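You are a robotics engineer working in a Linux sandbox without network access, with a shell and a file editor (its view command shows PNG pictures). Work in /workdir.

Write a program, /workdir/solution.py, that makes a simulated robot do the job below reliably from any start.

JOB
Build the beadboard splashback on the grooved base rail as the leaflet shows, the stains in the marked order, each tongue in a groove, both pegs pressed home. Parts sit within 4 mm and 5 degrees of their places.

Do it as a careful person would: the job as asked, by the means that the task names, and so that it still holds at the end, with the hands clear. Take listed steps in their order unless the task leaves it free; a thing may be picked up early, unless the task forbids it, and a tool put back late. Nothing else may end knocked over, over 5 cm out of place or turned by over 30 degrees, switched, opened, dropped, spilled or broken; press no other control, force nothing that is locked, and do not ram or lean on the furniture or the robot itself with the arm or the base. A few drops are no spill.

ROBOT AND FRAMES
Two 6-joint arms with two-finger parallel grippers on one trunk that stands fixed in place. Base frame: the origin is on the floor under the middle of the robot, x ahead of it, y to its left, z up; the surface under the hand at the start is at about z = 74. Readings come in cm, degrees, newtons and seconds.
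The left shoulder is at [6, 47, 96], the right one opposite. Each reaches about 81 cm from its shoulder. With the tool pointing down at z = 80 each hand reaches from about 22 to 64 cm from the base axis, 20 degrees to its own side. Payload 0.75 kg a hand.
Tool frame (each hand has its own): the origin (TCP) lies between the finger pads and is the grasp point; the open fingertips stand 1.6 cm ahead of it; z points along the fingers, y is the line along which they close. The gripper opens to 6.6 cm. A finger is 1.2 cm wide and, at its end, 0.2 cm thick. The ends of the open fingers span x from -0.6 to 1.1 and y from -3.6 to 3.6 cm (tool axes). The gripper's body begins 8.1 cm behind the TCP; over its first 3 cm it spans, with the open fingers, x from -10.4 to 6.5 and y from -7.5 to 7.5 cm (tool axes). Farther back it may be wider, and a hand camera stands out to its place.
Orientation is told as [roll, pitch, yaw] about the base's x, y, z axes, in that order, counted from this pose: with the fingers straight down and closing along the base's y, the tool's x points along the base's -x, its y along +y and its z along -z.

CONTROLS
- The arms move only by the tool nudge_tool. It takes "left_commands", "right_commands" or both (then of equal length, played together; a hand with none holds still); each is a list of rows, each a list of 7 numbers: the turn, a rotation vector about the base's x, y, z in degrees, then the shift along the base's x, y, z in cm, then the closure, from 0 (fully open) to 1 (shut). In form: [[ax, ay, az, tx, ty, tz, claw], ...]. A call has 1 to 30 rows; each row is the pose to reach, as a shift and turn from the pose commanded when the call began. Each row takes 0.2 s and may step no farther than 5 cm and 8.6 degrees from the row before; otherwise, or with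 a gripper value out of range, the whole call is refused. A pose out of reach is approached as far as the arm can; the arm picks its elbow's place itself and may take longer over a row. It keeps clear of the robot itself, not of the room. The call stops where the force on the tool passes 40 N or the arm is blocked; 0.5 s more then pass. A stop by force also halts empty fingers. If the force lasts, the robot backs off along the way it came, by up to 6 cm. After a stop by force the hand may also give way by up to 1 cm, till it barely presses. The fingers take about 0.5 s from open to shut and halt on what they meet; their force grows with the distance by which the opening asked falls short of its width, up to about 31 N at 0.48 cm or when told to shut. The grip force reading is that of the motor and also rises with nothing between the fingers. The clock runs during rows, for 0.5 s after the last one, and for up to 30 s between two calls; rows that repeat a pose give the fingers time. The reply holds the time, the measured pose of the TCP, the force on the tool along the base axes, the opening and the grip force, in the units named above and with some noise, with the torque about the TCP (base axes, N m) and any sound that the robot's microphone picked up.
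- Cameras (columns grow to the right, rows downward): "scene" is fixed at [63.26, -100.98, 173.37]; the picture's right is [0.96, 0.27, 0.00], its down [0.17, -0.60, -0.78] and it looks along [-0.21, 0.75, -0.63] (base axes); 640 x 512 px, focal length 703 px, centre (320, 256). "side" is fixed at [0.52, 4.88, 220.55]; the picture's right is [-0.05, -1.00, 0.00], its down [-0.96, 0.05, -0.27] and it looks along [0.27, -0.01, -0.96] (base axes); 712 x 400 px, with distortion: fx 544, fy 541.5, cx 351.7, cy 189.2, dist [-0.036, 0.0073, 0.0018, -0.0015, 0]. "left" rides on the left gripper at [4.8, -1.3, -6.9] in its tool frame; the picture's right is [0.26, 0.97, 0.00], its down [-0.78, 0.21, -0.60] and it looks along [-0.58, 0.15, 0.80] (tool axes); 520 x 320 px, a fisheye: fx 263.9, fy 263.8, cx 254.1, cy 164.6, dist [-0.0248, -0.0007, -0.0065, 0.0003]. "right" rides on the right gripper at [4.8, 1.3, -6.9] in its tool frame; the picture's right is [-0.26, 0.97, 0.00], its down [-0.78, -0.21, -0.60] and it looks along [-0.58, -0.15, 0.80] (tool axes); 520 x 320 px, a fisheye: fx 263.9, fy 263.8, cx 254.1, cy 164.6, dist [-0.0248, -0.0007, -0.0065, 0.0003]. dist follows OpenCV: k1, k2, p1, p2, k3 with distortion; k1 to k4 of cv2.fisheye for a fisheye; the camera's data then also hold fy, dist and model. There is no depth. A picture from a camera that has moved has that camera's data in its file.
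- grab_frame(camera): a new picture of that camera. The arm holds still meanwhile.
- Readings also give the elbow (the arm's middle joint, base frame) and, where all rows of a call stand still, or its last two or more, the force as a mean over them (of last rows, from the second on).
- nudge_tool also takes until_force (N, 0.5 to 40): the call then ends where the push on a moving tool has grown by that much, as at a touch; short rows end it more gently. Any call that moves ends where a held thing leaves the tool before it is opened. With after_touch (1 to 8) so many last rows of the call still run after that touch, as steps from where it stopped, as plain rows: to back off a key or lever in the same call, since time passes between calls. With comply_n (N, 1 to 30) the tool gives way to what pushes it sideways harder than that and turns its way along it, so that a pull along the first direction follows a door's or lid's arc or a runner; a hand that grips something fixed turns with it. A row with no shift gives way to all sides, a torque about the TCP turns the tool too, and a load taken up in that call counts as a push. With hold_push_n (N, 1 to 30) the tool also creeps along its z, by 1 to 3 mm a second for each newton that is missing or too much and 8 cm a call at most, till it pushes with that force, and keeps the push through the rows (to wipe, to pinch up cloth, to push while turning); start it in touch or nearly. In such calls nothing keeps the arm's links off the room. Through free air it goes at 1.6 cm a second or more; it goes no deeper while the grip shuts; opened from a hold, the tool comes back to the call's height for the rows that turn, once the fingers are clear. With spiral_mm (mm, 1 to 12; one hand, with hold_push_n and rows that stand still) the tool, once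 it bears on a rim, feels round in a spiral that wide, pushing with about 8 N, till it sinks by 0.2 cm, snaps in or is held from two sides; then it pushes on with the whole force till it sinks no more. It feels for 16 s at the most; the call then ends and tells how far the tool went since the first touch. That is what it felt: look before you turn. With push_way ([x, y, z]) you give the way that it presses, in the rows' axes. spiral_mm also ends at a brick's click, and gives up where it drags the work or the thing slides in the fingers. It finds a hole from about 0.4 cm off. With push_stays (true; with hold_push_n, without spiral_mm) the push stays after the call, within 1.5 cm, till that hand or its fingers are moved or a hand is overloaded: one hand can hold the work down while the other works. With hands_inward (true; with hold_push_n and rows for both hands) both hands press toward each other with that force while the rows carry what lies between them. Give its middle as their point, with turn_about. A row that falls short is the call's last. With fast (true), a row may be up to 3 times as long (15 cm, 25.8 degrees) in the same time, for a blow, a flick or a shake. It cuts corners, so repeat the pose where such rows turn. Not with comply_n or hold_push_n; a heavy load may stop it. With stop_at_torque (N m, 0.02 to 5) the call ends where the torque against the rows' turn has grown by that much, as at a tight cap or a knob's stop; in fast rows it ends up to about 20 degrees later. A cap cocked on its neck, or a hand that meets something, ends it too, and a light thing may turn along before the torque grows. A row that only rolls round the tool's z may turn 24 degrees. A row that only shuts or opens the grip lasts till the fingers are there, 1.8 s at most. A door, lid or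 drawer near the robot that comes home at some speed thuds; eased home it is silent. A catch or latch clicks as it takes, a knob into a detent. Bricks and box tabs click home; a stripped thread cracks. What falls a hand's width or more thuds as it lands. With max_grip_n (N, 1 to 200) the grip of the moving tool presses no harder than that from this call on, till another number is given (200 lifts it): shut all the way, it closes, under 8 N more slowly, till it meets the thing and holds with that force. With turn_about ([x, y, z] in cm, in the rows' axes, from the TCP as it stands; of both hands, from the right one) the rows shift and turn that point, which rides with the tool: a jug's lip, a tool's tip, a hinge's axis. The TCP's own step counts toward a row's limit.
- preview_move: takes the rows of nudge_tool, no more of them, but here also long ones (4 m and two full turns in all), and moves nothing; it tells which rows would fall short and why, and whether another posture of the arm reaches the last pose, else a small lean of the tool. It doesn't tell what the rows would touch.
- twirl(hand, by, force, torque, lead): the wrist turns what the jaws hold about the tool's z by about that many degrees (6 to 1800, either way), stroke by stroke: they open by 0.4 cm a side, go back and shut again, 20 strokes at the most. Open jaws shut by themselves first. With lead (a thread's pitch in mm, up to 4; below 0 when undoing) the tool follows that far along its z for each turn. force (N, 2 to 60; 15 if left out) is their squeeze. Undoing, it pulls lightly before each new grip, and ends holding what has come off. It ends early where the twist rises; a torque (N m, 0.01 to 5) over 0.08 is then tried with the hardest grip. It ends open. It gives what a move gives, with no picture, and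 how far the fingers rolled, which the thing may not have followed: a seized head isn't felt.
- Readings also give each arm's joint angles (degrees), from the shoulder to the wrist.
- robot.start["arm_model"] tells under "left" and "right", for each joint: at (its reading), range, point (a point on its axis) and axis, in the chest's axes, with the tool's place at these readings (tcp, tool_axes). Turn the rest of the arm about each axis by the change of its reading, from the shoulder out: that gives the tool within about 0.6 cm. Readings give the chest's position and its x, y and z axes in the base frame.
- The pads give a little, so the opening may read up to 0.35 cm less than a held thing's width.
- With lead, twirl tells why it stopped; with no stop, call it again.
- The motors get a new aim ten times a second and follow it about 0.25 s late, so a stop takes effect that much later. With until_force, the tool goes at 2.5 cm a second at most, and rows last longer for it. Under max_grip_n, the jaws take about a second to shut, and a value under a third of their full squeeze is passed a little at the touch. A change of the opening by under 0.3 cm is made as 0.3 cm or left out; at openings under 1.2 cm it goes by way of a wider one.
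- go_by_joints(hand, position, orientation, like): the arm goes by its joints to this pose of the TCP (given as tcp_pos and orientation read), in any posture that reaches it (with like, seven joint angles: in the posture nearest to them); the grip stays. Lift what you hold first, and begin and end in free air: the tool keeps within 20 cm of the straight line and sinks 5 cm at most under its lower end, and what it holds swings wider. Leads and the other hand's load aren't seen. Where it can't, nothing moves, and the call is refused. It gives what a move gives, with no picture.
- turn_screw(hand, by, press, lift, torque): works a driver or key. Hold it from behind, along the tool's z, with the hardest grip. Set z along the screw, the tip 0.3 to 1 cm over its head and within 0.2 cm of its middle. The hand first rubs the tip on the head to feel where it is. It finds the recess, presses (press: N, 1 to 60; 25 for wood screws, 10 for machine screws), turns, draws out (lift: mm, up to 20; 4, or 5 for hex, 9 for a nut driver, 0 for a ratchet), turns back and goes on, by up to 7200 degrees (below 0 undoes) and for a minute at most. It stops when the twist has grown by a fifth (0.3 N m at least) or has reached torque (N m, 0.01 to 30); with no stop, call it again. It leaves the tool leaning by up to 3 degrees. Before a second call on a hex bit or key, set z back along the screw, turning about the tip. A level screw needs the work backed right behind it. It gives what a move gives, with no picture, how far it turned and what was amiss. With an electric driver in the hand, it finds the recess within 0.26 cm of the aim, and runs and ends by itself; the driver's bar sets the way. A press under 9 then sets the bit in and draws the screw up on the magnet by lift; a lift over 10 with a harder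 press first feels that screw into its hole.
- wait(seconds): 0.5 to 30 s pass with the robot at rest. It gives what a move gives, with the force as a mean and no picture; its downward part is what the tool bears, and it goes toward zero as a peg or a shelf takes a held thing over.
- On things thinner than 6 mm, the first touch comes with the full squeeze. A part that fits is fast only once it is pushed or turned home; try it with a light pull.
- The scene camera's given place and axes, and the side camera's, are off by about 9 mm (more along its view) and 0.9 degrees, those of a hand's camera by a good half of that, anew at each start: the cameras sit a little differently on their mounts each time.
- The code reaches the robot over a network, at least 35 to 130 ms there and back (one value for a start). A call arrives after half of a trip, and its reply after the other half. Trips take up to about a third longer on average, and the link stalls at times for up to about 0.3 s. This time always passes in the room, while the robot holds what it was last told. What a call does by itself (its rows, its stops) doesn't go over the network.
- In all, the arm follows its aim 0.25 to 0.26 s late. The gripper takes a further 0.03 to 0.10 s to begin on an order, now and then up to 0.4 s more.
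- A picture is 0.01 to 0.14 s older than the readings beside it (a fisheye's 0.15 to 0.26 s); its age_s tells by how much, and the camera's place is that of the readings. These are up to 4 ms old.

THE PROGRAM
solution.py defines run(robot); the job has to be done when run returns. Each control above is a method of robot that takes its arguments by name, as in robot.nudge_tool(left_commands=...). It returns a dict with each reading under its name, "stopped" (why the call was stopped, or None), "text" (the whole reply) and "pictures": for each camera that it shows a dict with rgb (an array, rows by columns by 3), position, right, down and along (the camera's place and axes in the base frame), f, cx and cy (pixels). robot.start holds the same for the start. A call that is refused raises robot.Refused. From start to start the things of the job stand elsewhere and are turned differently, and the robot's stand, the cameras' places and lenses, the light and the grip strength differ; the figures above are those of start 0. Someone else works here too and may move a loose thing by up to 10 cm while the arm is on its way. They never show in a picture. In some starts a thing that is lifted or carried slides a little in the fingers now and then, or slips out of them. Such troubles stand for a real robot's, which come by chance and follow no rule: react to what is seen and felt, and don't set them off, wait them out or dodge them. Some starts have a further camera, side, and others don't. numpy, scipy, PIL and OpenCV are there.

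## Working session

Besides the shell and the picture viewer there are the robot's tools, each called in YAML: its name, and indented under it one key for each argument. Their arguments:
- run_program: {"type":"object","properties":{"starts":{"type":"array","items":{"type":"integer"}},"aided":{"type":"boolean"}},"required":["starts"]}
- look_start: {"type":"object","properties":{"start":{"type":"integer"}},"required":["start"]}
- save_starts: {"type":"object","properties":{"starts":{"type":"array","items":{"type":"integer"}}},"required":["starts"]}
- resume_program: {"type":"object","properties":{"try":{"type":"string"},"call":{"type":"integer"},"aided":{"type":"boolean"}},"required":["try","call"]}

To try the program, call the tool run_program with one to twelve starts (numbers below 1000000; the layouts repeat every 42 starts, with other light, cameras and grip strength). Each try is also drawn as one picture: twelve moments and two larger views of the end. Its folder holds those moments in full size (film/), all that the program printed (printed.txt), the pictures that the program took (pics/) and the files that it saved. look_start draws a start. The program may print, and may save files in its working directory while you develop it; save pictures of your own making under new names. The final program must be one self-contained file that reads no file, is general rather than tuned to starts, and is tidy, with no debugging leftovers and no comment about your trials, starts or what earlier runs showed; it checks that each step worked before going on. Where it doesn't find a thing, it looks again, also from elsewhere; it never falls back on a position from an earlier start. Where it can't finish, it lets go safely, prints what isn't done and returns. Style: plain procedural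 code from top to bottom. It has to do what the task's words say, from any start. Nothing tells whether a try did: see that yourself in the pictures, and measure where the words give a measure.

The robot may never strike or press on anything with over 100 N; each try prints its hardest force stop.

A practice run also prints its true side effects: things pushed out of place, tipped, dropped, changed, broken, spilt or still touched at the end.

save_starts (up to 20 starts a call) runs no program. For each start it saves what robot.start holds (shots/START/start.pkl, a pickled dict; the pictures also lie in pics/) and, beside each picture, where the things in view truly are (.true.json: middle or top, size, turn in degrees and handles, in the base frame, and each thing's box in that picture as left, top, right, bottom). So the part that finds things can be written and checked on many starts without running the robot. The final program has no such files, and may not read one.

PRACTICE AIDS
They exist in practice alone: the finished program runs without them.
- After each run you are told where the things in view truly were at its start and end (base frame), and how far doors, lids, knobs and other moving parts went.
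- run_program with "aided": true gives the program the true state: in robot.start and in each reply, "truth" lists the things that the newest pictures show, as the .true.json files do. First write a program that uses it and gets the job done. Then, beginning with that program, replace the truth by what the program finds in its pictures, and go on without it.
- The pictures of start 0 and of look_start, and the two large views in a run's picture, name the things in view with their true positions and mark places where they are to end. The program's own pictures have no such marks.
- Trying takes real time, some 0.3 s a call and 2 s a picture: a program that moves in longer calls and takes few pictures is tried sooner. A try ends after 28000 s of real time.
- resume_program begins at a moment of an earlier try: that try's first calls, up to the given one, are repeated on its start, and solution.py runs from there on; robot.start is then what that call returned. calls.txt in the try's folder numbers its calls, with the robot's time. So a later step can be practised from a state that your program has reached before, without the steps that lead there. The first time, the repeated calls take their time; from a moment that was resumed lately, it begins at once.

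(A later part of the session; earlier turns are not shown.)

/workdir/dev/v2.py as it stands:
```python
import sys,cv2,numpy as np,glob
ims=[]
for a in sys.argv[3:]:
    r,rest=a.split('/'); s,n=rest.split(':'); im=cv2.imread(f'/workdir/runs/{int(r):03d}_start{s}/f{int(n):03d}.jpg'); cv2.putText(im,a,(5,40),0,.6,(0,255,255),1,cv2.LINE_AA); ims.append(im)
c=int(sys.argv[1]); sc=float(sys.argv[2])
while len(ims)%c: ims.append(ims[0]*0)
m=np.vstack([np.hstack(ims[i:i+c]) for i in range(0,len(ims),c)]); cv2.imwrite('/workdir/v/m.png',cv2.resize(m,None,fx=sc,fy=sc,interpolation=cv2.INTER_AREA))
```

View /workdir/v/m.png

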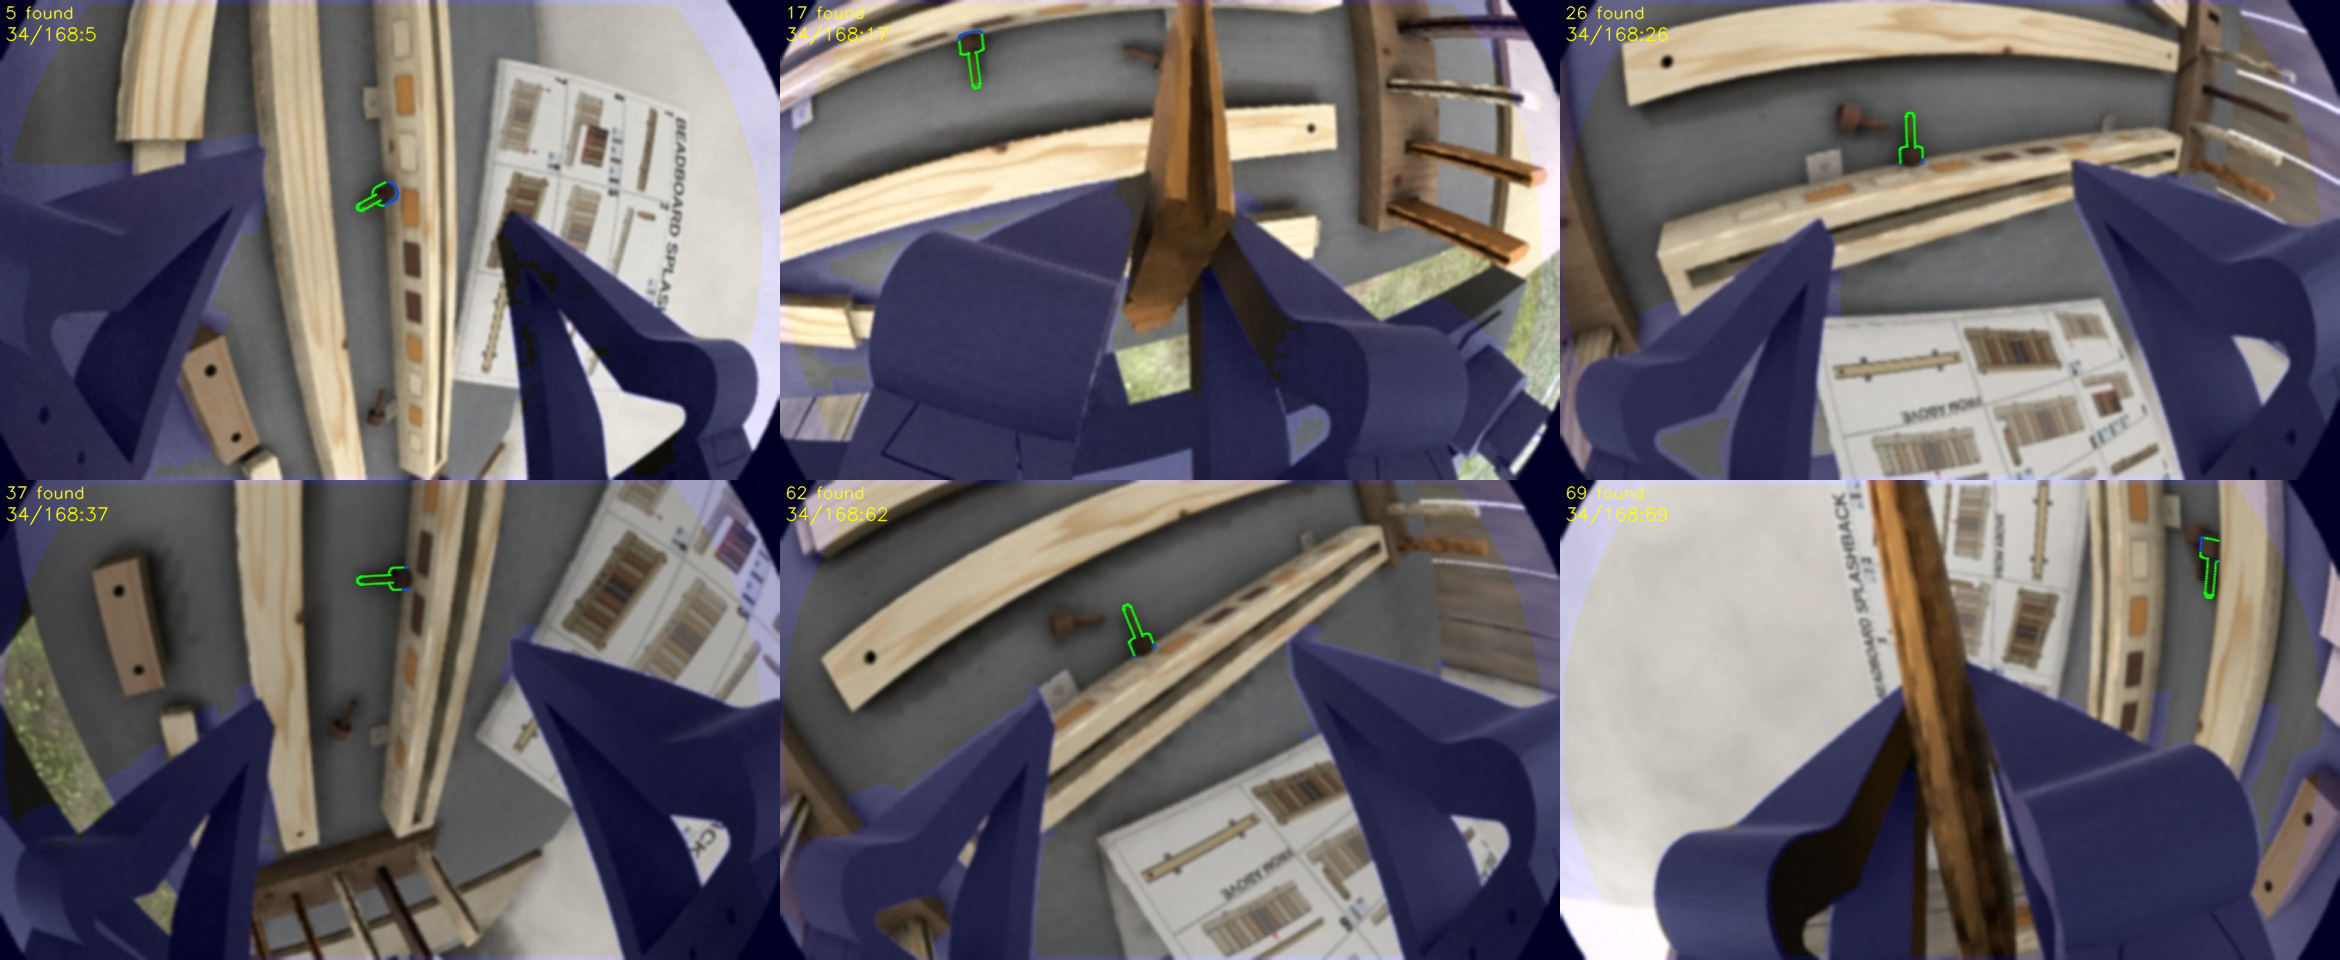

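```bash
cd /workdir; cat src/p6_motion.py src/p7_look.py
```

```text
# ---------------------------------------------------------------- room to move

FINGER_TAPER = np.array([(-7.5, -3, 3, 2.8), (-5.5, -2.7, 2.7, 2.6), (-2.5, -1.6, 1.7, 2.0), (1.6, -0.25, 0.9, 0.25)])
AMPLE = 3.0
TABLE_HALF_WIDTH = 60.0
ROBOT_STAND = Record(boxes=np.array([[(-20, -58, 70), (18.2, 58, 83.2)]]))


def hand_balls(arm, opening):
    """Balls (x, y, z, radius) in the tool's frame that cover the hand."""
    balls = [(4.8, -1.3 * arm.side, -6.9, 2.2), (0, 0, -12, 4.4), (0, 0, -16, 4.4), (0, 0, -20, 4.4)]
    for z in (1.6, 0.7, -0.3, -1.4, -2.5, -4, -5.5, -7):
        low, high, thick = (np.interp(z, FINGER_TAPER[:, 0], FINGER_TAPER[:, k]) for k in (1, 2, 3))
        balls += [(x, side * (opening / 2 + y), z, 0) for x in np.linspace(low, high, 2 if z > -2 else 3)
                  for y in (0, thick) for side in (-1, 1)]
    return np.r_[balls, grid([-1.6, 1.6], np.linspace(-6.2, 6.2, 6), [-9.2], [2]),
                 grid([-8.8, -6.8, -4.6], [-0.9, 0.9], [-11.4, -9.1], [2.1])]


def hand_shape(arm, opening):
    half, camera = opening / 2, -1.3 * arm.side
    return Record(boxes=np.array([(-1.4, 1.5, -half - 1.4, half + 1.4, -1, 1.6),
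                                  (-2.7, 2.7, -half - 2.6, half + 2.6, -7.5, -1), (-3, 3, -7.5, 7.5, -11, -7.5),
                                  (-3.6, 3.6, -3.6, 3.6, -23, -8), (-10.4, -3, -2.3, 2.3, -13, -7.5),
                                  (3, 6.5, camera - 1.6, camera + 1.6, -9, -5.3)]).reshape(-1, 3, 2).transpose(0, 2, 1))


def body_of(arm):
    """The hand, forearm and upper arm as things."""
    frames = true_links(arm, arm.joints)
    limb = Record(boxes=np.array([[(-4, -4, -3), (4.5, 4, 33)]]))
    return [Record(T=frames[6], shape=hand_shape(arm, arm.width)), Record(T=frames[2], shape=limb),
            Record(T=frames[1] @ spin(1, arm.crank), shape=limb)]


def other(arm):
    return state.arms[arm is state.arms[0]]


def room(points, radii, things):
    """For each set of balls (sets by balls by 3), their least distance from the things, up to AMPLE."""
    least = np.full(len(points), AMPLE)
    for thing in things:
        boxes = thing.shape.boxes
        low, high = boxes[:, 0].min(0), boxes[:, 1].max(0)
        extent = abs(thing.T[:3, :3]) @ (high - low) / 2 + AMPLE
        sets, balls = np.nonzero((abs(points - apply(thing.T, (low + high) / 2)) < extent + radii[:, None]).all(2))
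        local = apply(inv(thing.T), points[sets, balls])[:, None]
        beyond = np.maximum(boxes[:, 0] - local, local - boxes[:, 1])
        distance = norm(np.maximum(beyond, 0), axis=2) + np.minimum(beyond.max(2), 0)
        np.minimum.at(least, sets, distance.min(1) - radii[balls])
    return least


def clearance(arm, path, opening, things, carried=()):
    """The least distance of the arm, and of points that it carries, pose by pose: from the things, and from the table."""
    frames = true_links(arm, path)
    hand, fore = hand_balls(arm, opening), grid([0], [0], np.arange(2, 29, 4), [4.2])
    hand = np.r_[hand, np.c_[np.reshape(carried, (-1, 3)), np.zeros(len(carried))]]
    points = np.concatenate([apply(frames[6], hand[:, :3]), apply(frames[2], fore[:, :3])], 1)
    radii = np.r_[hand[:, 3], fore[:, 3]]
    sideways = abs((points[:, :len(hand)] - state.fixture.T[:3, 3]) @ state.fixture.T[:3, 0]) + hand[:, 3]
    stand = Record(T=base_error(arm, arm.corrections), shape=ROBOT_STAND)
    return np.array([np.minimum(room(points, radii, [*things, stand]), TABLE_HALF_WIDTH - sideways.max(1)),
                     (points[..., 2] - radii).min(1) - TABLE + 0.2])


def free_way(arm, path, opening=0.0):
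    """Clearance along a path for the arm as it is now (or opened wider), with what it holds, from everything else."""
    carried = apply(arm.grip, arm.held.shape.skin) if arm.held else ()
    return clearance(arm, path, max(arm.width, opening), obstacles(arm.held) + body_of(other(arm)), carried).min(0)


def joint_line(corners):
    """Joint readings along straight lines through the corners, at most some 2 cm apart at the hand."""
    counts = np.ceil(abs(np.diff(corners, axis=0)) @ [60, 55, 45, 25, 30, 12] / 2).astype(int)
    return np.concatenate([np.linspace(a, b, count, endpoint=False)
                           for a, b, count in zip(corners, corners[1:], counts)] + [corners[-1:], corners[-1:]])


def ways_out(arm, u):
    """The joint readings u, and those from which the tool is drawn back or up by a few cm with the most room."""
    tool = true_links(arm, u)[-1]
    moves = grid((-7, 0, 7), (-7, 0, 7), (0, 5, 10)) - 3 * tool[:3, 2]
    outs = solve(arm, np.array([shift(*move) @ tool for move in moves]))
    outs = outs[np.isfinite(strain(outs)) & (abs(outs - u).max(1) < 45 * DEG)]
    least = sum(free_way(arm, u + share * (outs - u)) for share in (0.25, 0.5, 1)) if len(outs) else []
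    return np.r_[[u], outs[np.argsort(least)[:-4:-1]]]


def find_route(arm, goal):
    """A short path of joint readings to goal that keeps clear of everything, or None."""
    random = np.random.default_rng(1)
    start = arm.joints
    ends = free_way(arm, np.array([start, goal]))
    if ends[1] < min(ends[0], 0) - 0.5:
        return None
    exits, entries = ways_out(arm, start), ways_out(arm, goal)
    routes = [np.array([start, a, b, goal]) for a in exits for b in entries]
    for size in np.geomspace(0.15, 1.2, 400):
        a, b = random.choice(exits), random.choice(entries)
        vias = a + np.sort(random.uniform(-0.1, 1.1, (2, 1)), 0) * (b - a)
        vias += size * (random.normal(size=(2, 6)) * [0.3, 0.25, 0.3, 0.4, 0.4, 0.4] + [0, -0.4, 0.1, 0, 0, 0])
        routes.append(np.r_[[start, a], np.clip(vias, JOINT_LOW + 0.05, JOINT_HIGH - 0.05), [b, goal]])
    tight = None
    for corners in sorted(routes, key=lambda c: norm(np.diff(c, axis=0) * [3, 3, 2, 1, 1, 1], axis=1).sum()):
        path = joint_line(corners)
        steps = np.arange(len(path))
        ample, least = (np.minimum(most, np.minimum(ends[0] + growth * steps, ends[1] + growth * steps[::-1]) - 0.3)
                        for most, growth in ((2.2, 0.2), (1.0, 0.05)))
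        need = least if tight is None else ample
        if (free_way(arm, path[::5]) >= need[::5]).all():
            free = free_way(arm, path)
            if (free >= ample).all():
                return path
            if tight is None and (free >= least).all():
                tight = path
    return tight


# ---------------------------------------------------------------- moving

class Setback(Exception):
    """Raised when a step has not gone as planned and has to be begun anew."""


def take_in(reply):
    """Notes a reply's readings, and moves what is held along with the hands."""
    for arm in state.arms:
        take_reading(arm, reply)
        if arm.held:
            arm.held.T = tool_pose(arm) @ arm.grip


def send(arms, paths, touching=False):
    """One call that takes the arms through joint readings, a row each."""
    commands, ends = {}, []
    for arm, path in zip(arms, paths):
        if not np.isfinite(path).all():
            raise Setback("a pose is out of reach")
        origin, slack, rows = links(arm, arm.command)[-1], arm.slack, []
        for before, u in zip(np.r_[[arm.aim], path], path):
            slack = np.clip(slack + (u - before) / (0.1 * DEG), -1, 1)
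            command = u + lag(arm, u, slack)
            move = gap(links(arm, command)[-1], origin)
            rows.append([*(move[3:] / DEG).tolist(), *move[:3].tolist(), 1 - arm.opening / OPENING])
        commands[arm.name + "_commands"] = rows
        ends.append((path[-1], command, slack))
    reply = state.robot.nudge_tool(**commands)
    take_in(reply)
    fell_short = False
    for arm, end in zip(arms, ends):
        arm.aim, arm.command, arm.slack = end
        far_off = not touching and abs(arm.joints - arm.aim).max() > 3 * DEG
        if reply["stopped"] or far_off:
            arm.slack = np.zeros(6)
            arm.aim, arm.command = arm.joints, arm.joints + lag(arm, arm.joints, arm.slack)
        elif not touching:
            arm.command += 0.5 * (arm.joints - arm.aim)
        fell_short |= far_off
    for arm in arms:
        if arm.held and arm.opening == 0 and arm.width < 0.25:
            raise Setback(f"the {arm.held.kind} slipped out of the fingers")
    if (reply["stopped"] or fell_short) and not touching:
        raise Setback("the arm did not get where it was sent")
    return reply


def glide(arms, paths, pace=3.0, touching=False):
    """Takes the arms along paths of joint readings, easing in and out, at most pace cm a row."""
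    paths = [np.r_[[arm.aim], path] for arm, path in zip(arms, paths)]
    if not np.isfinite(paths).all():
        raise Setback("a pose is out of reach")
    steps = []
    for arm, path in zip(arms, paths):
        tools = links(arm, path)[-1]
        moves = np.array([gap(B, A) for A, B in zip(tools, tools[1:])])
        steps += [norm(moves[:, :3], axis=1) / pace, norm(moves[:, 3:], axis=1) / (1.9 * DEG * pace),
                  abs(np.diff(path, axis=0)).max(1) / (2.5 * DEG * pace)]
    progress = np.r_[0, np.cumsum(np.max(steps, 0) + 1e-6)]
    calls = int(np.ceil(progress[-1] / 22))
    for call in range(calls):
        share = np.linspace(0, 1, 2 + int(1.3 * progress[-1] / calls))[1:]
        marks = (call + 0.5 * share + 0.25 * (1 - np.cos(np.pi * share))) * progress[-1] / calls
        reply = send(arms, [np.stack([np.interp(marks, progress, u) for u in path.T], 1) for path in paths], touching)
    return reply


def resting_joints(arm):
    return np.array([-18 * arm.side, -8, 85, 0, 85, 0]) * DEG


def travel(arm, goal):
    """Takes the arm through free air to these joint readings; if need be, empty hands go up and aside first."""
    if not np.isfinite(goal).all():
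        raise Setback("a pose is out of reach")
    path = find_route(arm, goal)
    for mover in (other(arm), arm):
        if path is None and not (mover.held and mover is not arm):
            aside = find_route(mover, resting_joints(mover))
            if aside is not None:
                glide([mover], [aside[1:]])
                path = find_route(arm, goal)
    if path is None:
        raise Setback(f"the {arm.name} arm finds no free way")
    glide([arm], [path[1:]])


def rest(arm):
    """Takes the arm up and aside."""
    if abs(arm.joints - resting_joints(arm)).max() > 3 * DEG:
        travel(arm, resting_joints(arm))


def aimed_pose(arm):
    return true_links(arm, arm.aim)[-1]


def straight(arms, goals, pace=1.0, touching=False):
    """Moves the tools along straight lines to their goals."""
    count = max(len(between(aimed_pose(arm), goal)) for arm, goal in zip(arms, goals))
    lines = [np.array([nudged(aimed_pose(arm), f * gap(goal, aimed_pose(arm))) for f in np.linspace(0, 1, count)[1:]])
             for arm, goal in zip(arms, goals)]
    return glide(arms, [solve(arm, line) for arm, line in zip(arms, lines)], pace, touching)


def touch_table(arm):
    """Lowers the fingertips, which are just over the table, onto it, and takes the pressure off them again."""
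    straight([arm], [shift(z=-0.3) @ aimed_pose(arm)], 0.3, touching=True)
    arm.aim, arm.slack = arm.joints, np.zeros(6)
    send([arm], [arm.aim[None]], touching=True)


def set_fingers(arms, opening):
    if any(arm.opening != opening for arm in arms):
        for arm in arms:
            arm.opening = opening
        send(arms, [arm.aim[None] for arm in arms], touching=True)


# ---------------------------------------------------------------- looking

def cover(shot, things, margin):
    """Which pixels these things cover, grown by margin."""
    mask = np.zeros_like(shot.usable)
    for thing in things:
        for low, high in thing.shape.boxes + [[-margin], [margin]]:
            long = np.argmax(high - low)
            cuts = np.linspace(low[long], high[long], 2 + int((high - low)[long] / 5))
            for a, b in zip(cuts, cuts[1:]):
                low[long], high[long] = a, b
                points = apply(inv(shot.T) @ thing.T, grid(*np.linspace(low, high, 3).T))
                points = points[points[:, 2] > 0.3 * norm(points, axis=1)]
                if len(points) > 2:
                    cv2.fillConvexPoly(mask, cv2.convexHull(project(shot.lens, points).round().astype(np.int32)), 1)
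    return mask > 0


def hand_shot(arm, picture):
    shot = make_shot(picture, arm.gains)
    arm.joints = shot.joints = joints_for(arm, shot.T @ inv(arm.mount))
    shot.T = tool_pose(arm) @ camera_mount(arm)
    shot.other_arm = cover(shot, body_of(other(arm)), 0.3)
    sort_pixels(shot, own_fingers(arm, shot) | shot.other_arm)
    register(arm, shot)
    if arm.held:
        arm.held.T = tool_pose(arm) @ arm.grip
        shot.T = tool_pose(arm) @ camera_mount(arm)
    return shot


def is_gone(shot, thing):
    """Whether the picture shows bare table where the thing should lie."""
    box = thing.shape.boxes[0]
    points = apply(thing.T, box.mean(0) + 0.8 * np.linspace(-0.5, 0.5, 9)[:, None] * (box[1] - box[0]) * (np.ptp(box, axis=0) > 5))
    eye = shot.T[:3, 3]
    seen = in_view(shot, points) & (first_hit(eye, points - eye, obstacles(thing)) > 1) & (norm(points - eye, axis=1) < 40)
    solid = sample(cv2.dilate(shot.solid, np.ones((7, 7), np.uint8)), pixels(shot, points))
    return (solid[seen] < 0.2).sum() > 2


def take_shot(arm):
    """A picture from the hand's camera, with its true pose; things that it shows to have been moved count as lost."""
    time.sleep(0.3)
    shot = hand_shot(arm, state.robot.grab_frame(camera=arm.name)["pictures"][arm.name])
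    for thing in state.things:
        if thing.where == "table" and is_gone(shot, thing):
            thing.where = "lost"
    return shot


def frames_along(ways):
    """Poses whose z axes point along these ways."""
    ways = unit(np.asarray(ways, float))
    return spin(2, np.arctan2(ways[..., 1], ways[..., 0])) @ spin(1, np.arccos(ways[..., 2]))


def line_of_sight(arm):
    """The way, in the tool's axes, in which the camera sees past the fingers and what they hold."""
    ways = unit(np.array([(-0.34, 0.09 * arm.side, 0.94), (-0.25, 0.5, 0.9), (-0.25, -0.5, 0.9)]))
    if not arm.held:
        return ways[0]
    rays = unit(apply(arm.grip, arm.held.shape.skin) - camera_mount(arm)[:3, 3])
    return ways[(ways @ rays.T).max(1).argmin()]


def viewpoint(arm, target, toward, distance, subject=None):
    """Joint readings from which the camera sees target, as nearly as may be from the side that toward points to."""
    random = np.random.default_rng(2)
    ways = unit(unit(np.array(toward, float)) + random.normal(size=(90, 3)) * np.linspace(0, 0.8, 90)[:, None])
    ranges = distance * np.exp((0.5 + random.normal(size=90)) * np.linspace(0, 0.35, 90)).clip(0.8, None)
    rolls = spin(2, np.arange(16) * np.pi / 8) @ inv(frames_along(line_of_sight(arm)))
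    tools = frames_along(-ways)[:, None] @ rolls
    eyes = target + ranges[:, None] * ways
    tools[..., :3, 3] = eyes[:, None] - tools[..., :3, :3] @ camera_mount(arm)[:3, 3]
    u = solve(arm, tools)
    hidden = first_hit(target, eyes - target, obstacles(subject, state.fixture) + body_of(other(arm))) < 1
    costs = 3 * norm(ways - ways[0], axis=1) + 3 * abs(np.log(ranges / distance)) + 5 * hidden
    costs = (costs[:, None] + strain(u) + 0.25 * np.nan_to_num(norm(u - arm.joints, axis=2))).ravel()
    u = u.reshape(-1, 6)[np.argsort(costs)[:min(300, np.isfinite(costs).sum())]]
    for group in np.array_split(u, 10):
        free = np.nonzero(free_way(arm, group, 0 if arm.held else OPENING) > 2.5)[0]
        if len(free):
            return group[free[0]]
    if distance > 45:
        raise Setback(f"the {arm.name} camera finds no place to look from")
    return viewpoint(arm, target, toward, 1.5 * distance, subject)


def nearer_arm(point):
    return state.arms[int(point[1] < 0)]


def look_at(arm, target, toward, distance=22.0, subject=None):
    """A picture of target, from the side that toward (in the panel's axes) points to."""
    travel(arm, viewpoint(arm, target, state.fixture.T[:3, :3] @ toward, distance, subject))
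    if not arm.held and arm.opening < OPENING:
        set_fingers([arm], OPENING)
    return take_shot(arm)


def spread_about(T, shifts, turns, thing):
    """Covariance of a thing's pose when it shifts and turns by these deviations about the frame T."""
    lever = np.eye(6)
    lever[:3, 3:] = np.cross(np.eye(3), thing.T[:3, 3] - T[:3, 3]).T
    return lever @ spread_of(T, shifts, turns) @ lever.T


def look_over_half(arm):
    """Pictures of the arm's half of the table, from above and from the front."""
    rest(other(arm))
    views = ((20, -10, (0, -0.2, 1)), (28, -14, (0.4, -0.4, 1)), (24, 4, (0.2, -0.1, 1)),
             (8, 6, (0.4, -0.2, 1)), (4, -12, (0.3, 0, 1)), (12, -2, (0.1, -1, 0.8)))
    return [look_at(arm, in_panel(-arm.side * x, y)[:3, 3], np.multiply(toward, (-arm.side, 1, 1)), 32) for x, y, toward in views]


def look_over_table():
    return [shot for arm in state.arms for shot in look_over_half(arm)]


def survey():
    """Takes each camera over its half of the table, and learns from that where the hands truly are."""
    firsts = [hand_shot(arm, state.robot.start["pictures"][arm.name]) for arm in state.arms]
    shots = []
    for arm, first in zip(state.arms, firsts):
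        own = [first] + look_over_half(arm)
        if len(arm.sightings) < 3:
            raise GiveUp(f"the {arm.name} camera does not find the rail")
        arm.finger_fit = fit_fingers(arm, own)
        calibrate(arm)
        for shot in own:
            sort_pixels(shot, own_fingers(arm, shot) | shot.other_arm)
            register(arm, shot)
        shots += own
    return shots
```

```bash
cd /workdir; grep -v "^.\{0,14\}fit " runs/034_start152/log.txt | cut -c1-200 | awk -F'[[s]' '$2>=330 && $2<=620' | head -60; echo; grep -v "^.\{0,14\}fit " runs/034_start152/log.txt | cut -c1-250 | awk -F'[[s]' '$2>=1480 && $2<=1700' | head -70
```

```text
[335s c121]   shut [ 0.03 -0.03  0.13  0.    0.01 -0.12] [3.69]
[353s c129] saved s05
[353s c129] > sweep_peg board/honey@[-36.5 -19.7   8.5] peg@[-22.5   3.9   0.8]
[360s c130] > pick_up left board/honey@[-36.5 -19.7   8.5] .
[373s c136]   shut [-0.02  0.01 -0.12  0.19 -0.08  0.2 ] [1.09]
[408s c147] > search peg@[-17.1   4.2   8.3]
[431s c155] find peg@[-15.6   4.7   0.8] True [0. 1. 0.] [54]
[471s c166] > search peg@[-9.4  4.2  8.3]
[487s c172] find peg@[15.7 13.3  0.8] True [ 0.  1. -0.] [61]
[487s c172]   !! sweep_peg Setback the board cannot be brought in as it is held ['sweep_peg:2250', 'fetch:1677']
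[487s c172] > recover
[487s c172] > sweep_peg board/honey@[-0.9  7.1 17.6] peg@[15.7 13.3  0.8]
[487s c172]   !! sweep_peg Setback the board cannot be brought in as it is held ['sweep_peg:2250', 'fetch:1677']
[487s c172] > recover
[487s c172] > set_aside board/honey@[-0.9  7.1 17.6]
[487s c172] > rack_again board/honey@[-0.9  7.1 17.6]
[520s c184]   follow True [-0.08 -0.09 -0.01 -0.4  -0.01  0.05] [-1.1 -0.8  6.1]
[523s c187] > sweep_peg board/honey@[-36.5 -19.7   8.5] peg@[15.7 13.3  0.8]
[533s c189] > pick_up left board/honey@[-36.5 -19.7   8.5] .
[543s c194]   shut [ 0.01  0.02  0.03 -0.11 -0.39 -0.02] [1.09]
[545s c195] > hand_over left . .
[579s c207]   shut [ 0.12 -0.09 -0.02 -0.02 -0.06 -0.09] [1.09]

[1499s c565]   wood board honey 1.00 1.00 9187
[1499s c565] inspect board [ 0.06 -0.02  0.47]
[1499s c565] saved s14
[1499s c565] > set_board board/bare@[34.5 -8.5  8.5] 7
[1505s c566] > pick_up right board/bare@[34.5 -8.5  8.5] .
[1530s c574]   shut [-0.06 -0.04 -0.04 -0.13  0.16 -0.26] [1.09]
[1548s c583]   follow False [ 0.31  0.35  1.44  1.42 -0.66 -0.73] [ 1.1  0.4 10.5]
[1558s c592]   follow False [ 0.1   0.02  1.61  0.33 -0.34 -0.13] [-2.2 -3.   7.4]
[1569s c601]   follow False [ 0.3   0.16  1.94  0.78 -0.6  -0.52] [ 0.1 -1.2  8.1]
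[1580s c610]   follow False [ 0.15 -0.05  1.62  0.21 -0.48 -0.58] [-4.2 -4.5  5.8]
[1591s c619]   follow False [ 0.24  0.01  1.93  0.57 -0.54 -0.09] [ 0.8 -0.8  7.5]
[1601s c628]   follow False [ 0.18 -0.1   1.69  0.65 -0.14 -0.26] [-2.3 -1.8  5.5]
[1604s c630]   !! set_board Setback the board does not go in ['set_board:1851', 'lower_in:1732']
[1604s c630] > recover
[1609s c631] > set_board board/bare@[12.5 -0.2 15. ] 7
[1622s c639]   follow True [ 0.    0.14  0.4   0.22 -0.53  0.01] [1.9 0.5 4. ]
[1626s c642] > push_board board/bare@[12.4  0.  10.9] . 2.4 0.5
[1635s c645]   come_up right 0.12 [-8.3 -6.8  2.8]
[1642s c646]   rub 0.5650581002573856 6.699069611721463
[1662s c652]   wood board bare 0.97 0.99 2848
[1662s c652] inspect board [0.06 0.01 0.05]
[1662s c652] saved s15
[1662s c652] > set_board board/honey@[-36.5   2.7   8.5] 8
[1677s c655] > pick_up left board/honey@[-36.5   2.7   8.5] .
[1690s c661]   shut [-0.05 -0.06  0.06 -0.1   0.04  0.41] [1.09]
[1692s c662] > hand_over left . .
```

```bash
cd /workdir; cat runs/034_start152/log.txt | cut -c1-250 | awk -F'[[s]' '$2>=1500 && $2<=1630' | head -70; grep -n "TEXT" runs/034_start152/log.txt | cut -c1-300; sed -n 1,80p dev/hooks.py 2>/dev/null; cat dev/mk.sh
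```

```text
[1505s c566] > pick_up right board/bare@[34.5 -8.5  8.5] .
[1525s c571] fit board rack [178] 0.71 L63 [-0.01  0.04  0.    0.12 -0.08 -0.15]
[1530s c574]   shut [-0.06 -0.04 -0.04 -0.13  0.16 -0.26] [1.09]
[1541s c579] fit board hand [179, 180] 0.83 L134 [ 0.13  0.02 -0.06  0.9  -0.19  1.55]
[1548s c583]   follow False [ 0.31  0.35  1.44  1.42 -0.66 -0.73] [ 1.1  0.4 10.5]
[1548s c584] fit board hand [181] 0.99 L80 [ 0.24 -0.07  0.13 -0.68 -3.23 -0.32]
[1553s c589] fit board hand [182, 183] 0.85 L132 [-0.05  0.08 -0.01  0.5   0.68  0.5 ]
[1558s c592]   follow False [ 0.1   0.02  1.61  0.33 -0.34 -0.13] [-2.2 -3.   7.4]
[1558s c593] fit board hand [184] 0.99 L81 [ 0.05 -0.01  0.08 -0.13 -0.11 -0.05]
[1564s c598] fit board hand [185, 186] 0.87 L129 [-0.07  0.   -0.03 -0.1   0.27 -0.04]
[1569s c601]   follow False [ 0.3   0.16  1.94  0.78 -0.6  -0.52] [ 0.1 -1.2  8.1]
[1569s c602] fit board hand [187] 0.96 L94 [ 0.13 -0.06  0.01 -0.51 -1.24 -0.17]
[1574s c607] fit board hand [188, 189] 0.86 L133 [ 0.06  0.01 -0.04  0.11  0.1   0.1 ]
[1580s c610]   follow False [ 0.15 -0.05  1.62  0.21 -0.48 -0.58] [-4.2 -4.5  5.8]
[1580s c611] fit board hand [190] 0.98 L82 [-0.09 -0.03  0.05 -0.29  0.17 -0.17]
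[1585s c616] fit board hand [191, 192] 0.85 L134 [ 0.06  0.05  0.01  0.31 -0.25  0.52]
[1591s c619]   follow False [ 0.24  0.01  1.93  0.57 -0.54 -0.09] [ 0.8 -0.8  7.5]
[1591s c620] fit board hand [193] 0.99 L91 [ 0.05 -0.08  0.04 -0.69 -0.64 -0.3 ]
[1596s c625] fit board hand [194, 195] 0.85 L132 [ 0.05 -0.02  0.05 -0.07  0.05 -0.19]
[1601s c628]   follow False [ 0.18 -0.1   1.69  0.65 -0.14 -0.26] [-2.3 -1.8  5.5]
[1601s c629] fit board hand [196] 0.98 L81 [ 0.01  0.03  0.    0.16 -0.49  0.24]
[1604s c630]   !! set_board Setback the board does not go in ['set_board:1851', 'lower_in:1732']
[1604s c630] > recover
[1609s c631] > set_board board/bare@[12.5 -0.2 15. ] 7
[1616s c635] fit board hand [197, 198] 0.87 L133 [-0.05  0.06 -0.03  0.42  0.26 -0.05]
[1622s c639]   follow True [ 0.    0.14  0.4   0.22 -0.53  0.01] [1.9 0.5 4. ]
[1622s c640] fit board hand [199] 0.97 L73 [ 0.09 -0.    0.01 -0.02 -0.8   0.04]
[1626s c642] > push_board board/bare@[12.4  0.  10.9] . 2.4 0.5
# ---- development hooks
import pickle as _pk, os as _os
np.set_printoptions(precision=2,suppress=True,linewidth=220)
D6=np.r_[1,1,1,1/DEG,1/DEG,1/DEG]
DEV=Record(n=0,t=0,truth={},calls=0,fits=[],quiet=False)
def P6(T,ref): return untwist(inv(ref)@T)*D6
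_LOG=open('log.txt','w')
def say(*a): print(f'[{DEV.t:.0f}s c{DEV.calls}]',*a,flush=True,file=_LOG)
class Spy:
    def __init__(s,r): s.r=r; s.start=r.start; s.Refused=r.Refused; s.note(r.start)
    def note(s,r):
        DEV.t=r.get('t',DEV.t); DEV.last=r
        if 'truth' in r: DEV.tr=r['truth']
    def __getattr__(s,k):
        f=getattr(s.r,k)
        def g(*a,**kw):
            DEV.calls+=1; r=f(*a,**kw); s.note(r)
            if r.get('stopped'): say('STOP',r['stopped'][:75],[np.round(r[h+'_joint angles']).tolist() for h in('left','right') if h in r['stopped']])
            if any(w in r['text'] for w in('short','reach','itself','clear')): say('TEXT',[l for l in r['text'].split('\n') if ' ' in l.split(':')[0] and not l.startswith(('left_','right_','chest'))])
            if 'sound' in r: say('SOUND',r['sound'])
            return r
        return g
def truth_pose(x):
    n=x['name']; a=x['yaw']*DEG; c=x['centre']
    if 'board' in n: return 'board',shift(*c)@spin(2,a)
    if 'post' in n: return n,shift(*c)@spin(2,a)@spin(0,np.pi/2)@shift(-.2*(n[0]=='t'))
    if 'cap' in n: return 'cap',shift(*c)@spin(2,a)
    if 'peg' in n: return 'peg',shift(*c)@spin(2,a)@spin(0,np.pi/2)
    return None,None
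def drawn(shot,things,sc=1.5):
    im=np.clip(shot.rgb[...,::-1],0,255).astype(np.uint8)
    im[shot.for_edges==0,0]=np.minimum(im[shot.for_edges==0,0].astype(int)+35,255)
    im=cv2.resize(im,None,fx=sc,fy=sc,interpolation=cv2.INTER_CUBIC)
    for t in things:
        P,uv,n,plain,w=outline(shot,t)
        for u,s in zip(uv,plain): cv2.circle(im,tuple(int(x) for x in ((u+.5)*sc-.5)*16),10,(0,0,255) if t.kind=='fixture' else (0,255,0) if s else (255,80,0),-1,cv2.LINE_AA,4)
    return im
def dump(shot,things,tag):
    DEV.n+=1; im=drawn(shot,things); cv2.putText(im,f'{DEV.n} {tag}',(5,18),0,.55,(0,255,255),1,cv2.LINE_AA); cv2.imwrite(f'f{DEV.n:03d}.jpg',im,[1,88]); return DEV.n
_fit=fit_outline
def fit_outline(shots,thing,mover,cov):
    T0=mover.T.copy(); r=_fit(shots,thing,mover,cov)
    if mover is thing and thing.kind!='fixture' and not DEV.quiet:
        ns=[dump(s,[state.fixture,thing],f'{thing.kind} {r.share:.2f}') for s in shots]
        say('fit',thing.kind,thing.where,ns,f'{r.share:.2f} L{r.length:.0f}',P6(thing.T,T0))
    return r
def truth_near(thing):
    DEV.tr=[]; state.robot.grab_frame(camera='scene')
    c=[x for x in DEV.tr if thing.kind.split()[-1] in x['name']]
    if not c: return None
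    x=min(c,key=lambda x:norm(x['centre']-thing.T[:3,3])); return apply(inv(state.fixture.T),x['centre']),x['yaw'],x['tilt']
def save_state(name):
    r=state.robot; state.robot=None; _pk.dump((state,DEV.calls),open(name+'.pkl','wb')); state.robot=r; say('saved',name)
def load_state(path,robot):
    s,n=_pk.load(open(path,'rb')); vars(state).update(vars(s)); state.robot=Spy(robot); DEV.calls=n
def begin_aided(robot):
    state.robot=Spy(robot); st=robot.start
    state.arms=[make_arm(st,h) for h in('left','right')]
    for a in state.arms: begin_calibration(a,st['pictures'][a.name])
    s=int(_os.getcwd().split('start')[-1].split('_')[0])%42
    import json; tr=json.load(open(f'/workdir/shots/{s}/pics/000_side.true.json'))['things']
    b=np.array([x['centre'] for x in tr if 'board' in x['name']]); dx=round(b[:,0].min()-29.8); dy=round(b[:,1].max()-35.5)
    state.things=[]; state.fixture=add_thing('fixture',shift(49.5+dx,-1+dy,74)@spin(2,-np.pi/2),'fixed')
    for x in tr:
        k,T=truth_pose(x)
        if k: add_thing(k,T,'rack' if k=='board' else 'table').stain=x['name'].split()[0]
def report(arm,tag,ref):
    say(tag,'thing',P6(arm.held.T,ref) if arm.held else P6(tool_pose(arm),ref),'err',gap(tool_pose(arm),aimed_pose(arm))*D6,'F',arm.wrench[:3],'w',arm.width)
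ORDER='bare honey bare honey walnut walnut honey bare honey bare'.split()
def pick_board(i):
    c=[b for b in state.things if b.kind=='board' and b.where=='rack' and b.stain==ORDER[i]]
    return min(c,key=lambda b:(np.sign(apply(inv(state.fixture.T),b.T[:3,3])[0])*(1 if i<5 else -1),b.T[0,3]))
def panel_truth():
    DEV.tr=[]; state.robot.grab_frame(camera='scene'); o=[]
    for x in DEV.tr:
        p=apply(inv(state.fixture.T),x['centre'])
        if abs(p[1])<2.5 and abs(p[0])<28: o.append((round(p[0],1),round(p[1],1),round(p[2],1),x['name'][:2],x['yaw'],x['tilt']))
    return ' '.join(f'{n}({a},{b},{c}|{y:.0f},{t})' for a,b,c,n,y,t in sorted(o))
#!/bin/bash
cd /workdir; cat src/p*.py dev/hooks.py "$@" > solution.py; python3 -m py_compile solution.py
```

```bash
cd /workdir; cat runs/034_start180/log.txt | cut -c1-330 | awk -F'[[s]' '$2>=400 && $2<=540' | head -70
```

```text
[403s c170]   come_up left 0.24 [  7.4 -10.4  -4.9]
[410s c171]   rub 0.2823648555785932 13.808058920296233
[417s c175] fit board panel [50] 0.91 L91 [-0.01  0.02  0.05 -0.14 -0.15  0.  ]
[417s c175]   wood board bare 0.91 0.98 9803
[417s c175] inspect board [0.02 0.05 0.2 ]
[417s c175] saved s10
[417s c175] > set_board board/honey@[ 34.5 -19.7   8.5] 3
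[425s c177] > pick_up right board/honey@[ 34.5 -19.7   8.5] .
[433s c180] fit board rack [51] 0.97 L61 [ 0.04  0.01  0.   -0.22 -0.08 -0.18]
[438s c183]   shut [-0.03 -0.07 -0.09  0.01 -0.06 -0.2 ] [1.09]
[450s c188] fit board hand [52, 53] 0.77 L132 [-0.06  0.17 -0.59  0.98  0.79  1.62]
[450s c188] fit board hand [54, 55] 0.78 L132 [-0.06  0.17 -0.61  0.93  0.83  1.59]
[450s c188] fit board hand [56, 57] 0.75 L133 [-0.06  0.16 -0.6   1.09  0.72  1.63]
[455s c191]   follow False [ 0.08  0.03  1.65  0.12 -0.63  0.07] [2.9 1.9 0.2]
[455s c192] fit board hand [58] 0.99 L82 [ 0.03  0.07 -0.05  0.43 -0.37  0.65]
[455s c192]   !! set_board Setback a pose is out of reach ['set_board:1851', 'lower_in:1731', 'straight:883', 'glide:2643', 'glide:832']
[455s c192] > recover
[461s c193] > set_board board/honey@[ 8.4  0.1 12.2] 3
[461s c193]   tight right 7 [-0.16  0.54  1.23  1.93  2.61  3.    3.  ] [1.93 2.61 3.   3.  ]
[468s c197] fit board hand [59, 60] 0.83 L127 [-0.01 -0.02 -0.05 -0.38 -0.02  0.08]
[474s c201]   follow False [ 0.14  0.35  1.5   1.16 -1.03  0.06] [-3.4 -3.3  3.2]
[474s c202] fit board hand [61] 0.98 L83 [ 0.18  0.01  0.13 -0.06 -1.37  0.21]
[476s c203]   !! set_board Setback the arm did not get where it was sent ['set_board:1851', 'lower_in:1731', 'straight:883', 'glide:2643', 'glide:844', 'send:824']
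[476s c203] > recover
[482s c204] > set_aside board/honey@[ 8.6 -0.1 13.9]
[482s c204] > rack_again board/honey@[ 8.6 -0.1 13.9]
[495s c209] fit board hand [62, 63] 0.79 L130 [-0.05 -0.04 -0.   -0.87  0.79 -0.38]
[495s c209] fit board hand [64, 65] 0.79 L131 [-0.05 -0.04 -0.   -0.9   0.79 -0.46]
[495s c209] fit board hand [66, 67] 0.80 L130 [-0.05 -0.04  0.   -0.84  0.77 -0.27]
[509s c216]   follow True [-0.01  0.19  0.18 -0.19 -0.23  0.08] [1.8 1.4 5.3]
[509s c217] fit board hand [68] 0.82 L76 [ 0.18  0.02  0.33  0.13 -1.39  0.28]
[512s c219] > set_board board/honey@[ 34.5 -19.7   8.5] 3
[522s c221] > pick_up right board/honey@[ 34.5 -19.7   8.5] .
[522s c223] fit board rack [69] 0.97 L50 [ 0.04  0.01  0.   -0.13  0.09 -0.43]
[527s c226]   shut [-0.01 -0.07 -0.01 -0.15 -0.16  0.13] [1.09]
[539s c231] fit board hand [70, 71] 0.80 L127 [ 0.06  0.2  -0.18  0.8  -0.48  0.59]
[539s c231] fit board hand [72, 73] 0.76 L127 [ 0.03  0.12 -0.04 -0.05 -0.1   0.23]
[539s c231] fit board hand [74, 75] 0.77 L127 [ 0.04  0.14 -0.07  0.12 -0.18  0.34]
```

```bash
cd /workdir; grep -H "STOP\|SOUND" runs/034_start*/log.txt | cut -c1-250; grep -n "^\(19[0-9]\|20[0-5]\) " runs/034_start180/calls.txt | cut -c1-200; python3 dev/v2.py 3 0.8 34/152:179 34/152:180 34/152:181 34/152:187 34/152:196 34/152:199 34/180:57 34/180:58 34/180:61
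```

```text
runs/034_start152/log.txt:[1767s c695] STOP stopped in row 20 (right hand): the force on the tool passed its limit at 4 [[55.0, 43.0, 0.0, 99.0, -109.0, 39.0, 53.0]]
runs/034_start180/log.txt:[751s c315] STOP stopped in row 13 (right hand): the force on the tool passed its limit at 4 [[54.0, 63.0, 0.0, 66.0, -128.0, 38.0, 118.0]]
190:190 453.6 s nudge_tool
191:191 455.1 s nudge_tool
192:192 455.5 s grab_frame
193:193 460.7 s nudge_tool
194:194 462.0 s nudge_tool
195:195 462.4 s grab_frame
196:196 467.6 s nudge_tool
197:197 467.9 s grab_frame
198:198 468.9 s nudge_tool
199:199 471.2 s nudge_tool
200:200 472.8 s nudge_tool
201:201 474.0 s nudge_tool
202:202 474.3 s grab_frame
203:203 476.4 s nudge_tool
204:204 481.5 s nudge_tool
205:205 486.9 s nudge_tool
```

View /workdir/v/m.png

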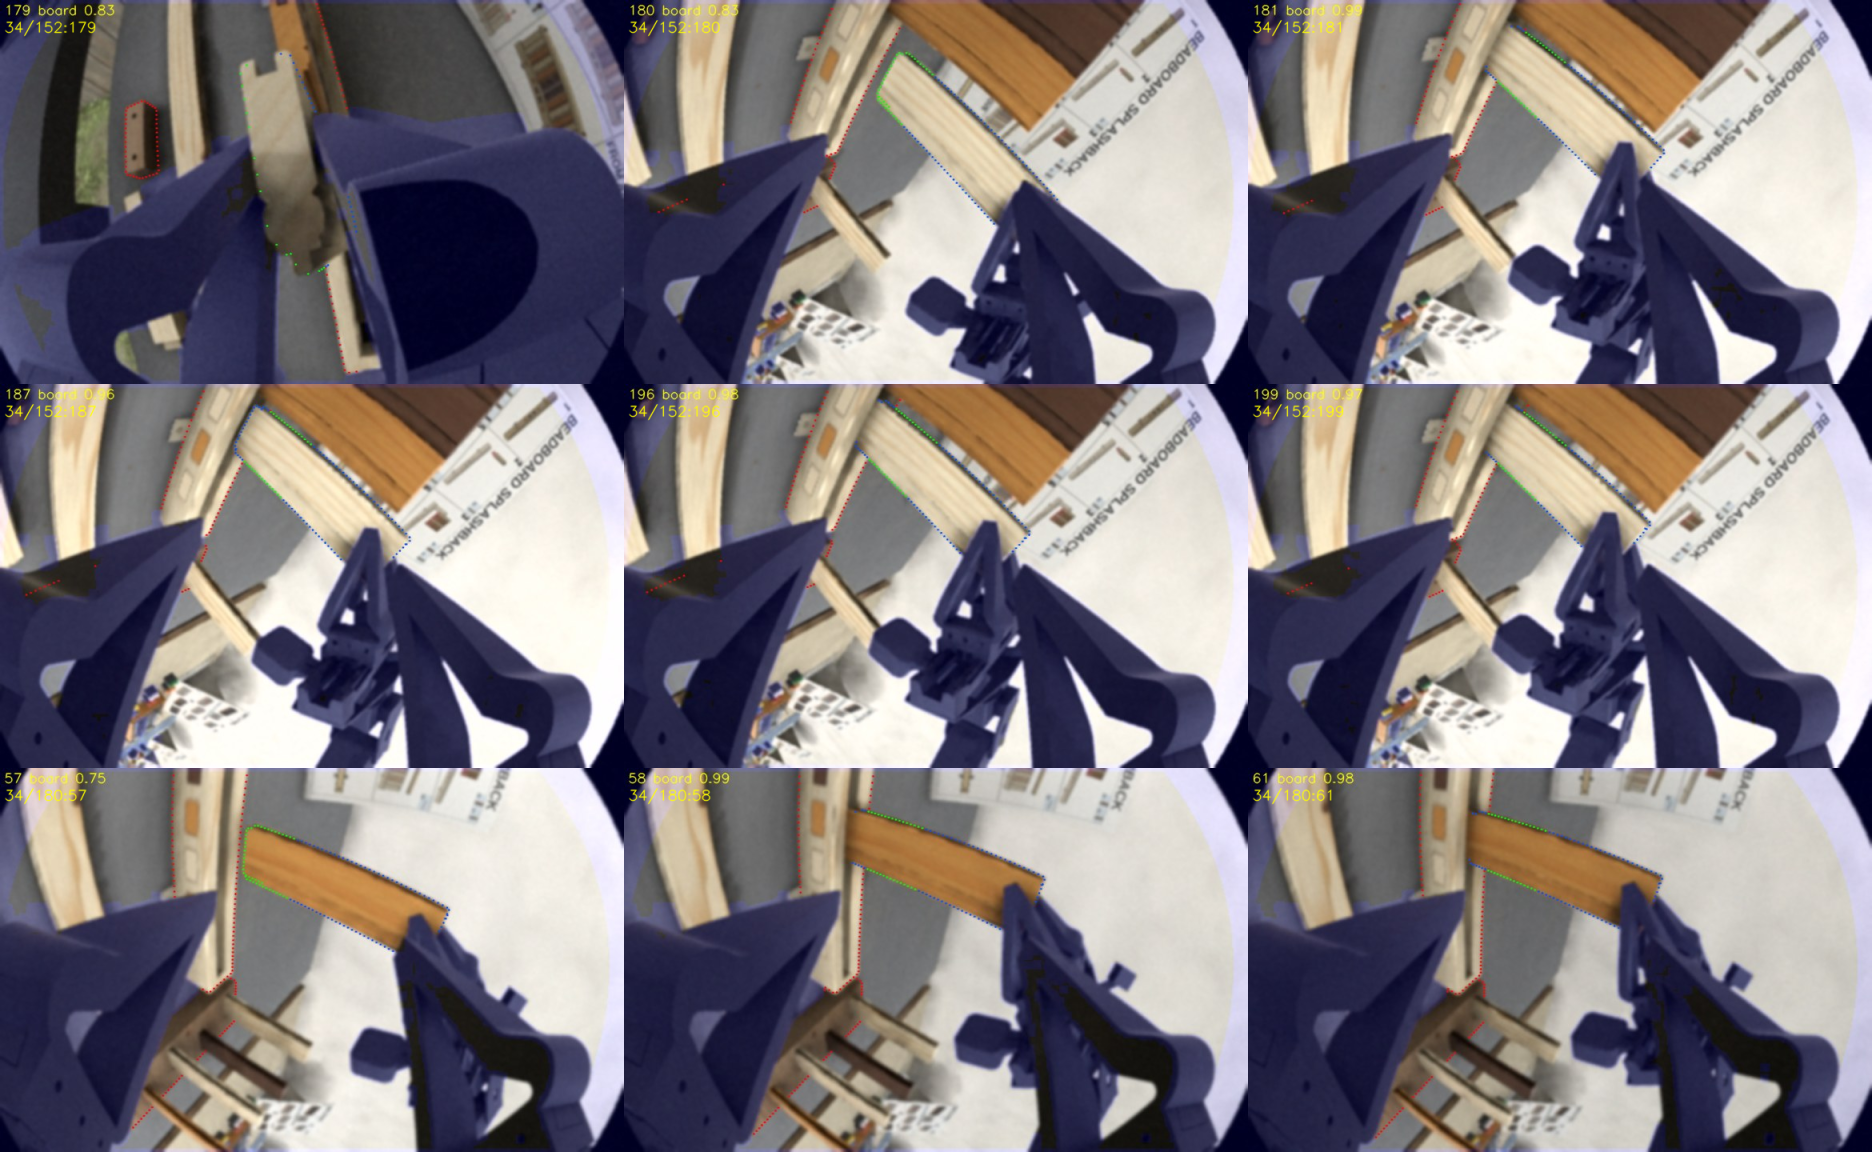

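```bash
cd /workdir; grep -B4 -A5 "STOP" runs/034_start152/log.txt runs/034_start180/log.txt | cut -d- -f2- | cut -c1-200; grep -h "  rub " runs/034_start*/log.txt | awk '{print $5}' | sort -n | awk '{a[NR]=$1} END{print NR, a[1], a[int(NR*.1)], a[int(NR*.5)], a[int(NR*.9)], a[NR]}'; echo; grep -h "  wood " runs/034_start*/log.txt | awk '{k=$4; if ($4=="board") k=$4"/"$5; print k, $(NF-2), $(NF-1)}' | sort -k1,1 -k3,3n | awk '{if(c[$1]++<3) print}'
```

```text
[1746s c688] fit board hand [208] 0.73 L57 [ 0.   -0.01  0.    0.25  0.12 -0.25]
[1746s c688] fit board hand [209] 0.73 L57 [ 0.    0.04  0.01  0.6   0.1  -0.21]
[1750s c690] > push_board board/honey@[18.4 -0.  10.7] . 2.4 0.5
[1762s c694]   come_up right 0.07 [-3.6 -6.8  3.1]
109.0, 39.0, 53.0]]
[1767s c695]   rub -0.4128675649187779 1.5074955764935392
[1774s c699] fit board panel [210] 0.99 L91 [-0.02  0.01 -0.02 -0.07 -0.11 -0.  ]
[1774s c699]   wood board honey 0.99 1.00 9909
[1774s c699] inspect board [ 0.4  -0.02  0.13]
[1774s c699] > push_board board/honey@[15.9  0.  10.6] . 2.8 0.8
-
[715s c305]   follow True [ 0.01  0.12  0.39  0.18 -0.23  0.02] [ 1.8 -0.5  3.7]
[715s c306] fit board hand [91] 0.99 L71 [ 0.01  0.13 -0.07  0.79 -0.65  1.03]
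[719s c308] > push_board board/walnut@[12.2  0.1 10.8] . 2.4 0.5
[748s c314]   come_up right 0.20 [-6.2 -9.8  5.6]
128.0, 38.0, 118.0]]
[751s c315]   rub -0.11730958340783178 5.641340007049908
[753s c316]   tight right 38 [0.21 0.7  1.07 1.15 1.29 1.48 1.71 1.98 2.28 2.53 2.58 2.65] [3. 3. 3. 3.]
[759s c319] fit board panel [92] 0.70 L80 [-0.16  0.01  0.01 -0.07 -0.05 -0.  ]
[759s c319] fit board panel [93] 0.65 L79 [-0.16  0.21  0.02 -1.49  0.   -0.01]
[759s c319]   wood board walnut 0.70 1.00 9246
144 -6.447662581016357 -1.0109333546207862 4.602577693461557 13.113416323512675 20.63396809324647

board/bare 0.95 0.97
board/bare 0.97 0.97
board/bare 0.91 0.98
board/honey 0.00 0.82
board/honey 0.94 1.00
board/honey 0.95 1.00
board/walnut 0.61 0.99
board/walnut 0.89 0.99
board/walnut 1.00 0.99
cap 0.83 0.95
cap 0.93 0.96
cap 0.95 0.96
grooved 0.85 0.95
grooved 0.88 0.95
grooved 0.92 0.95
peg 0.98 0.97
peg 0.97 0.98
peg 0.91 0.99
tongued 0.90 0.97
tongued 0.76 0.99
tongued 0.83 0.99
```

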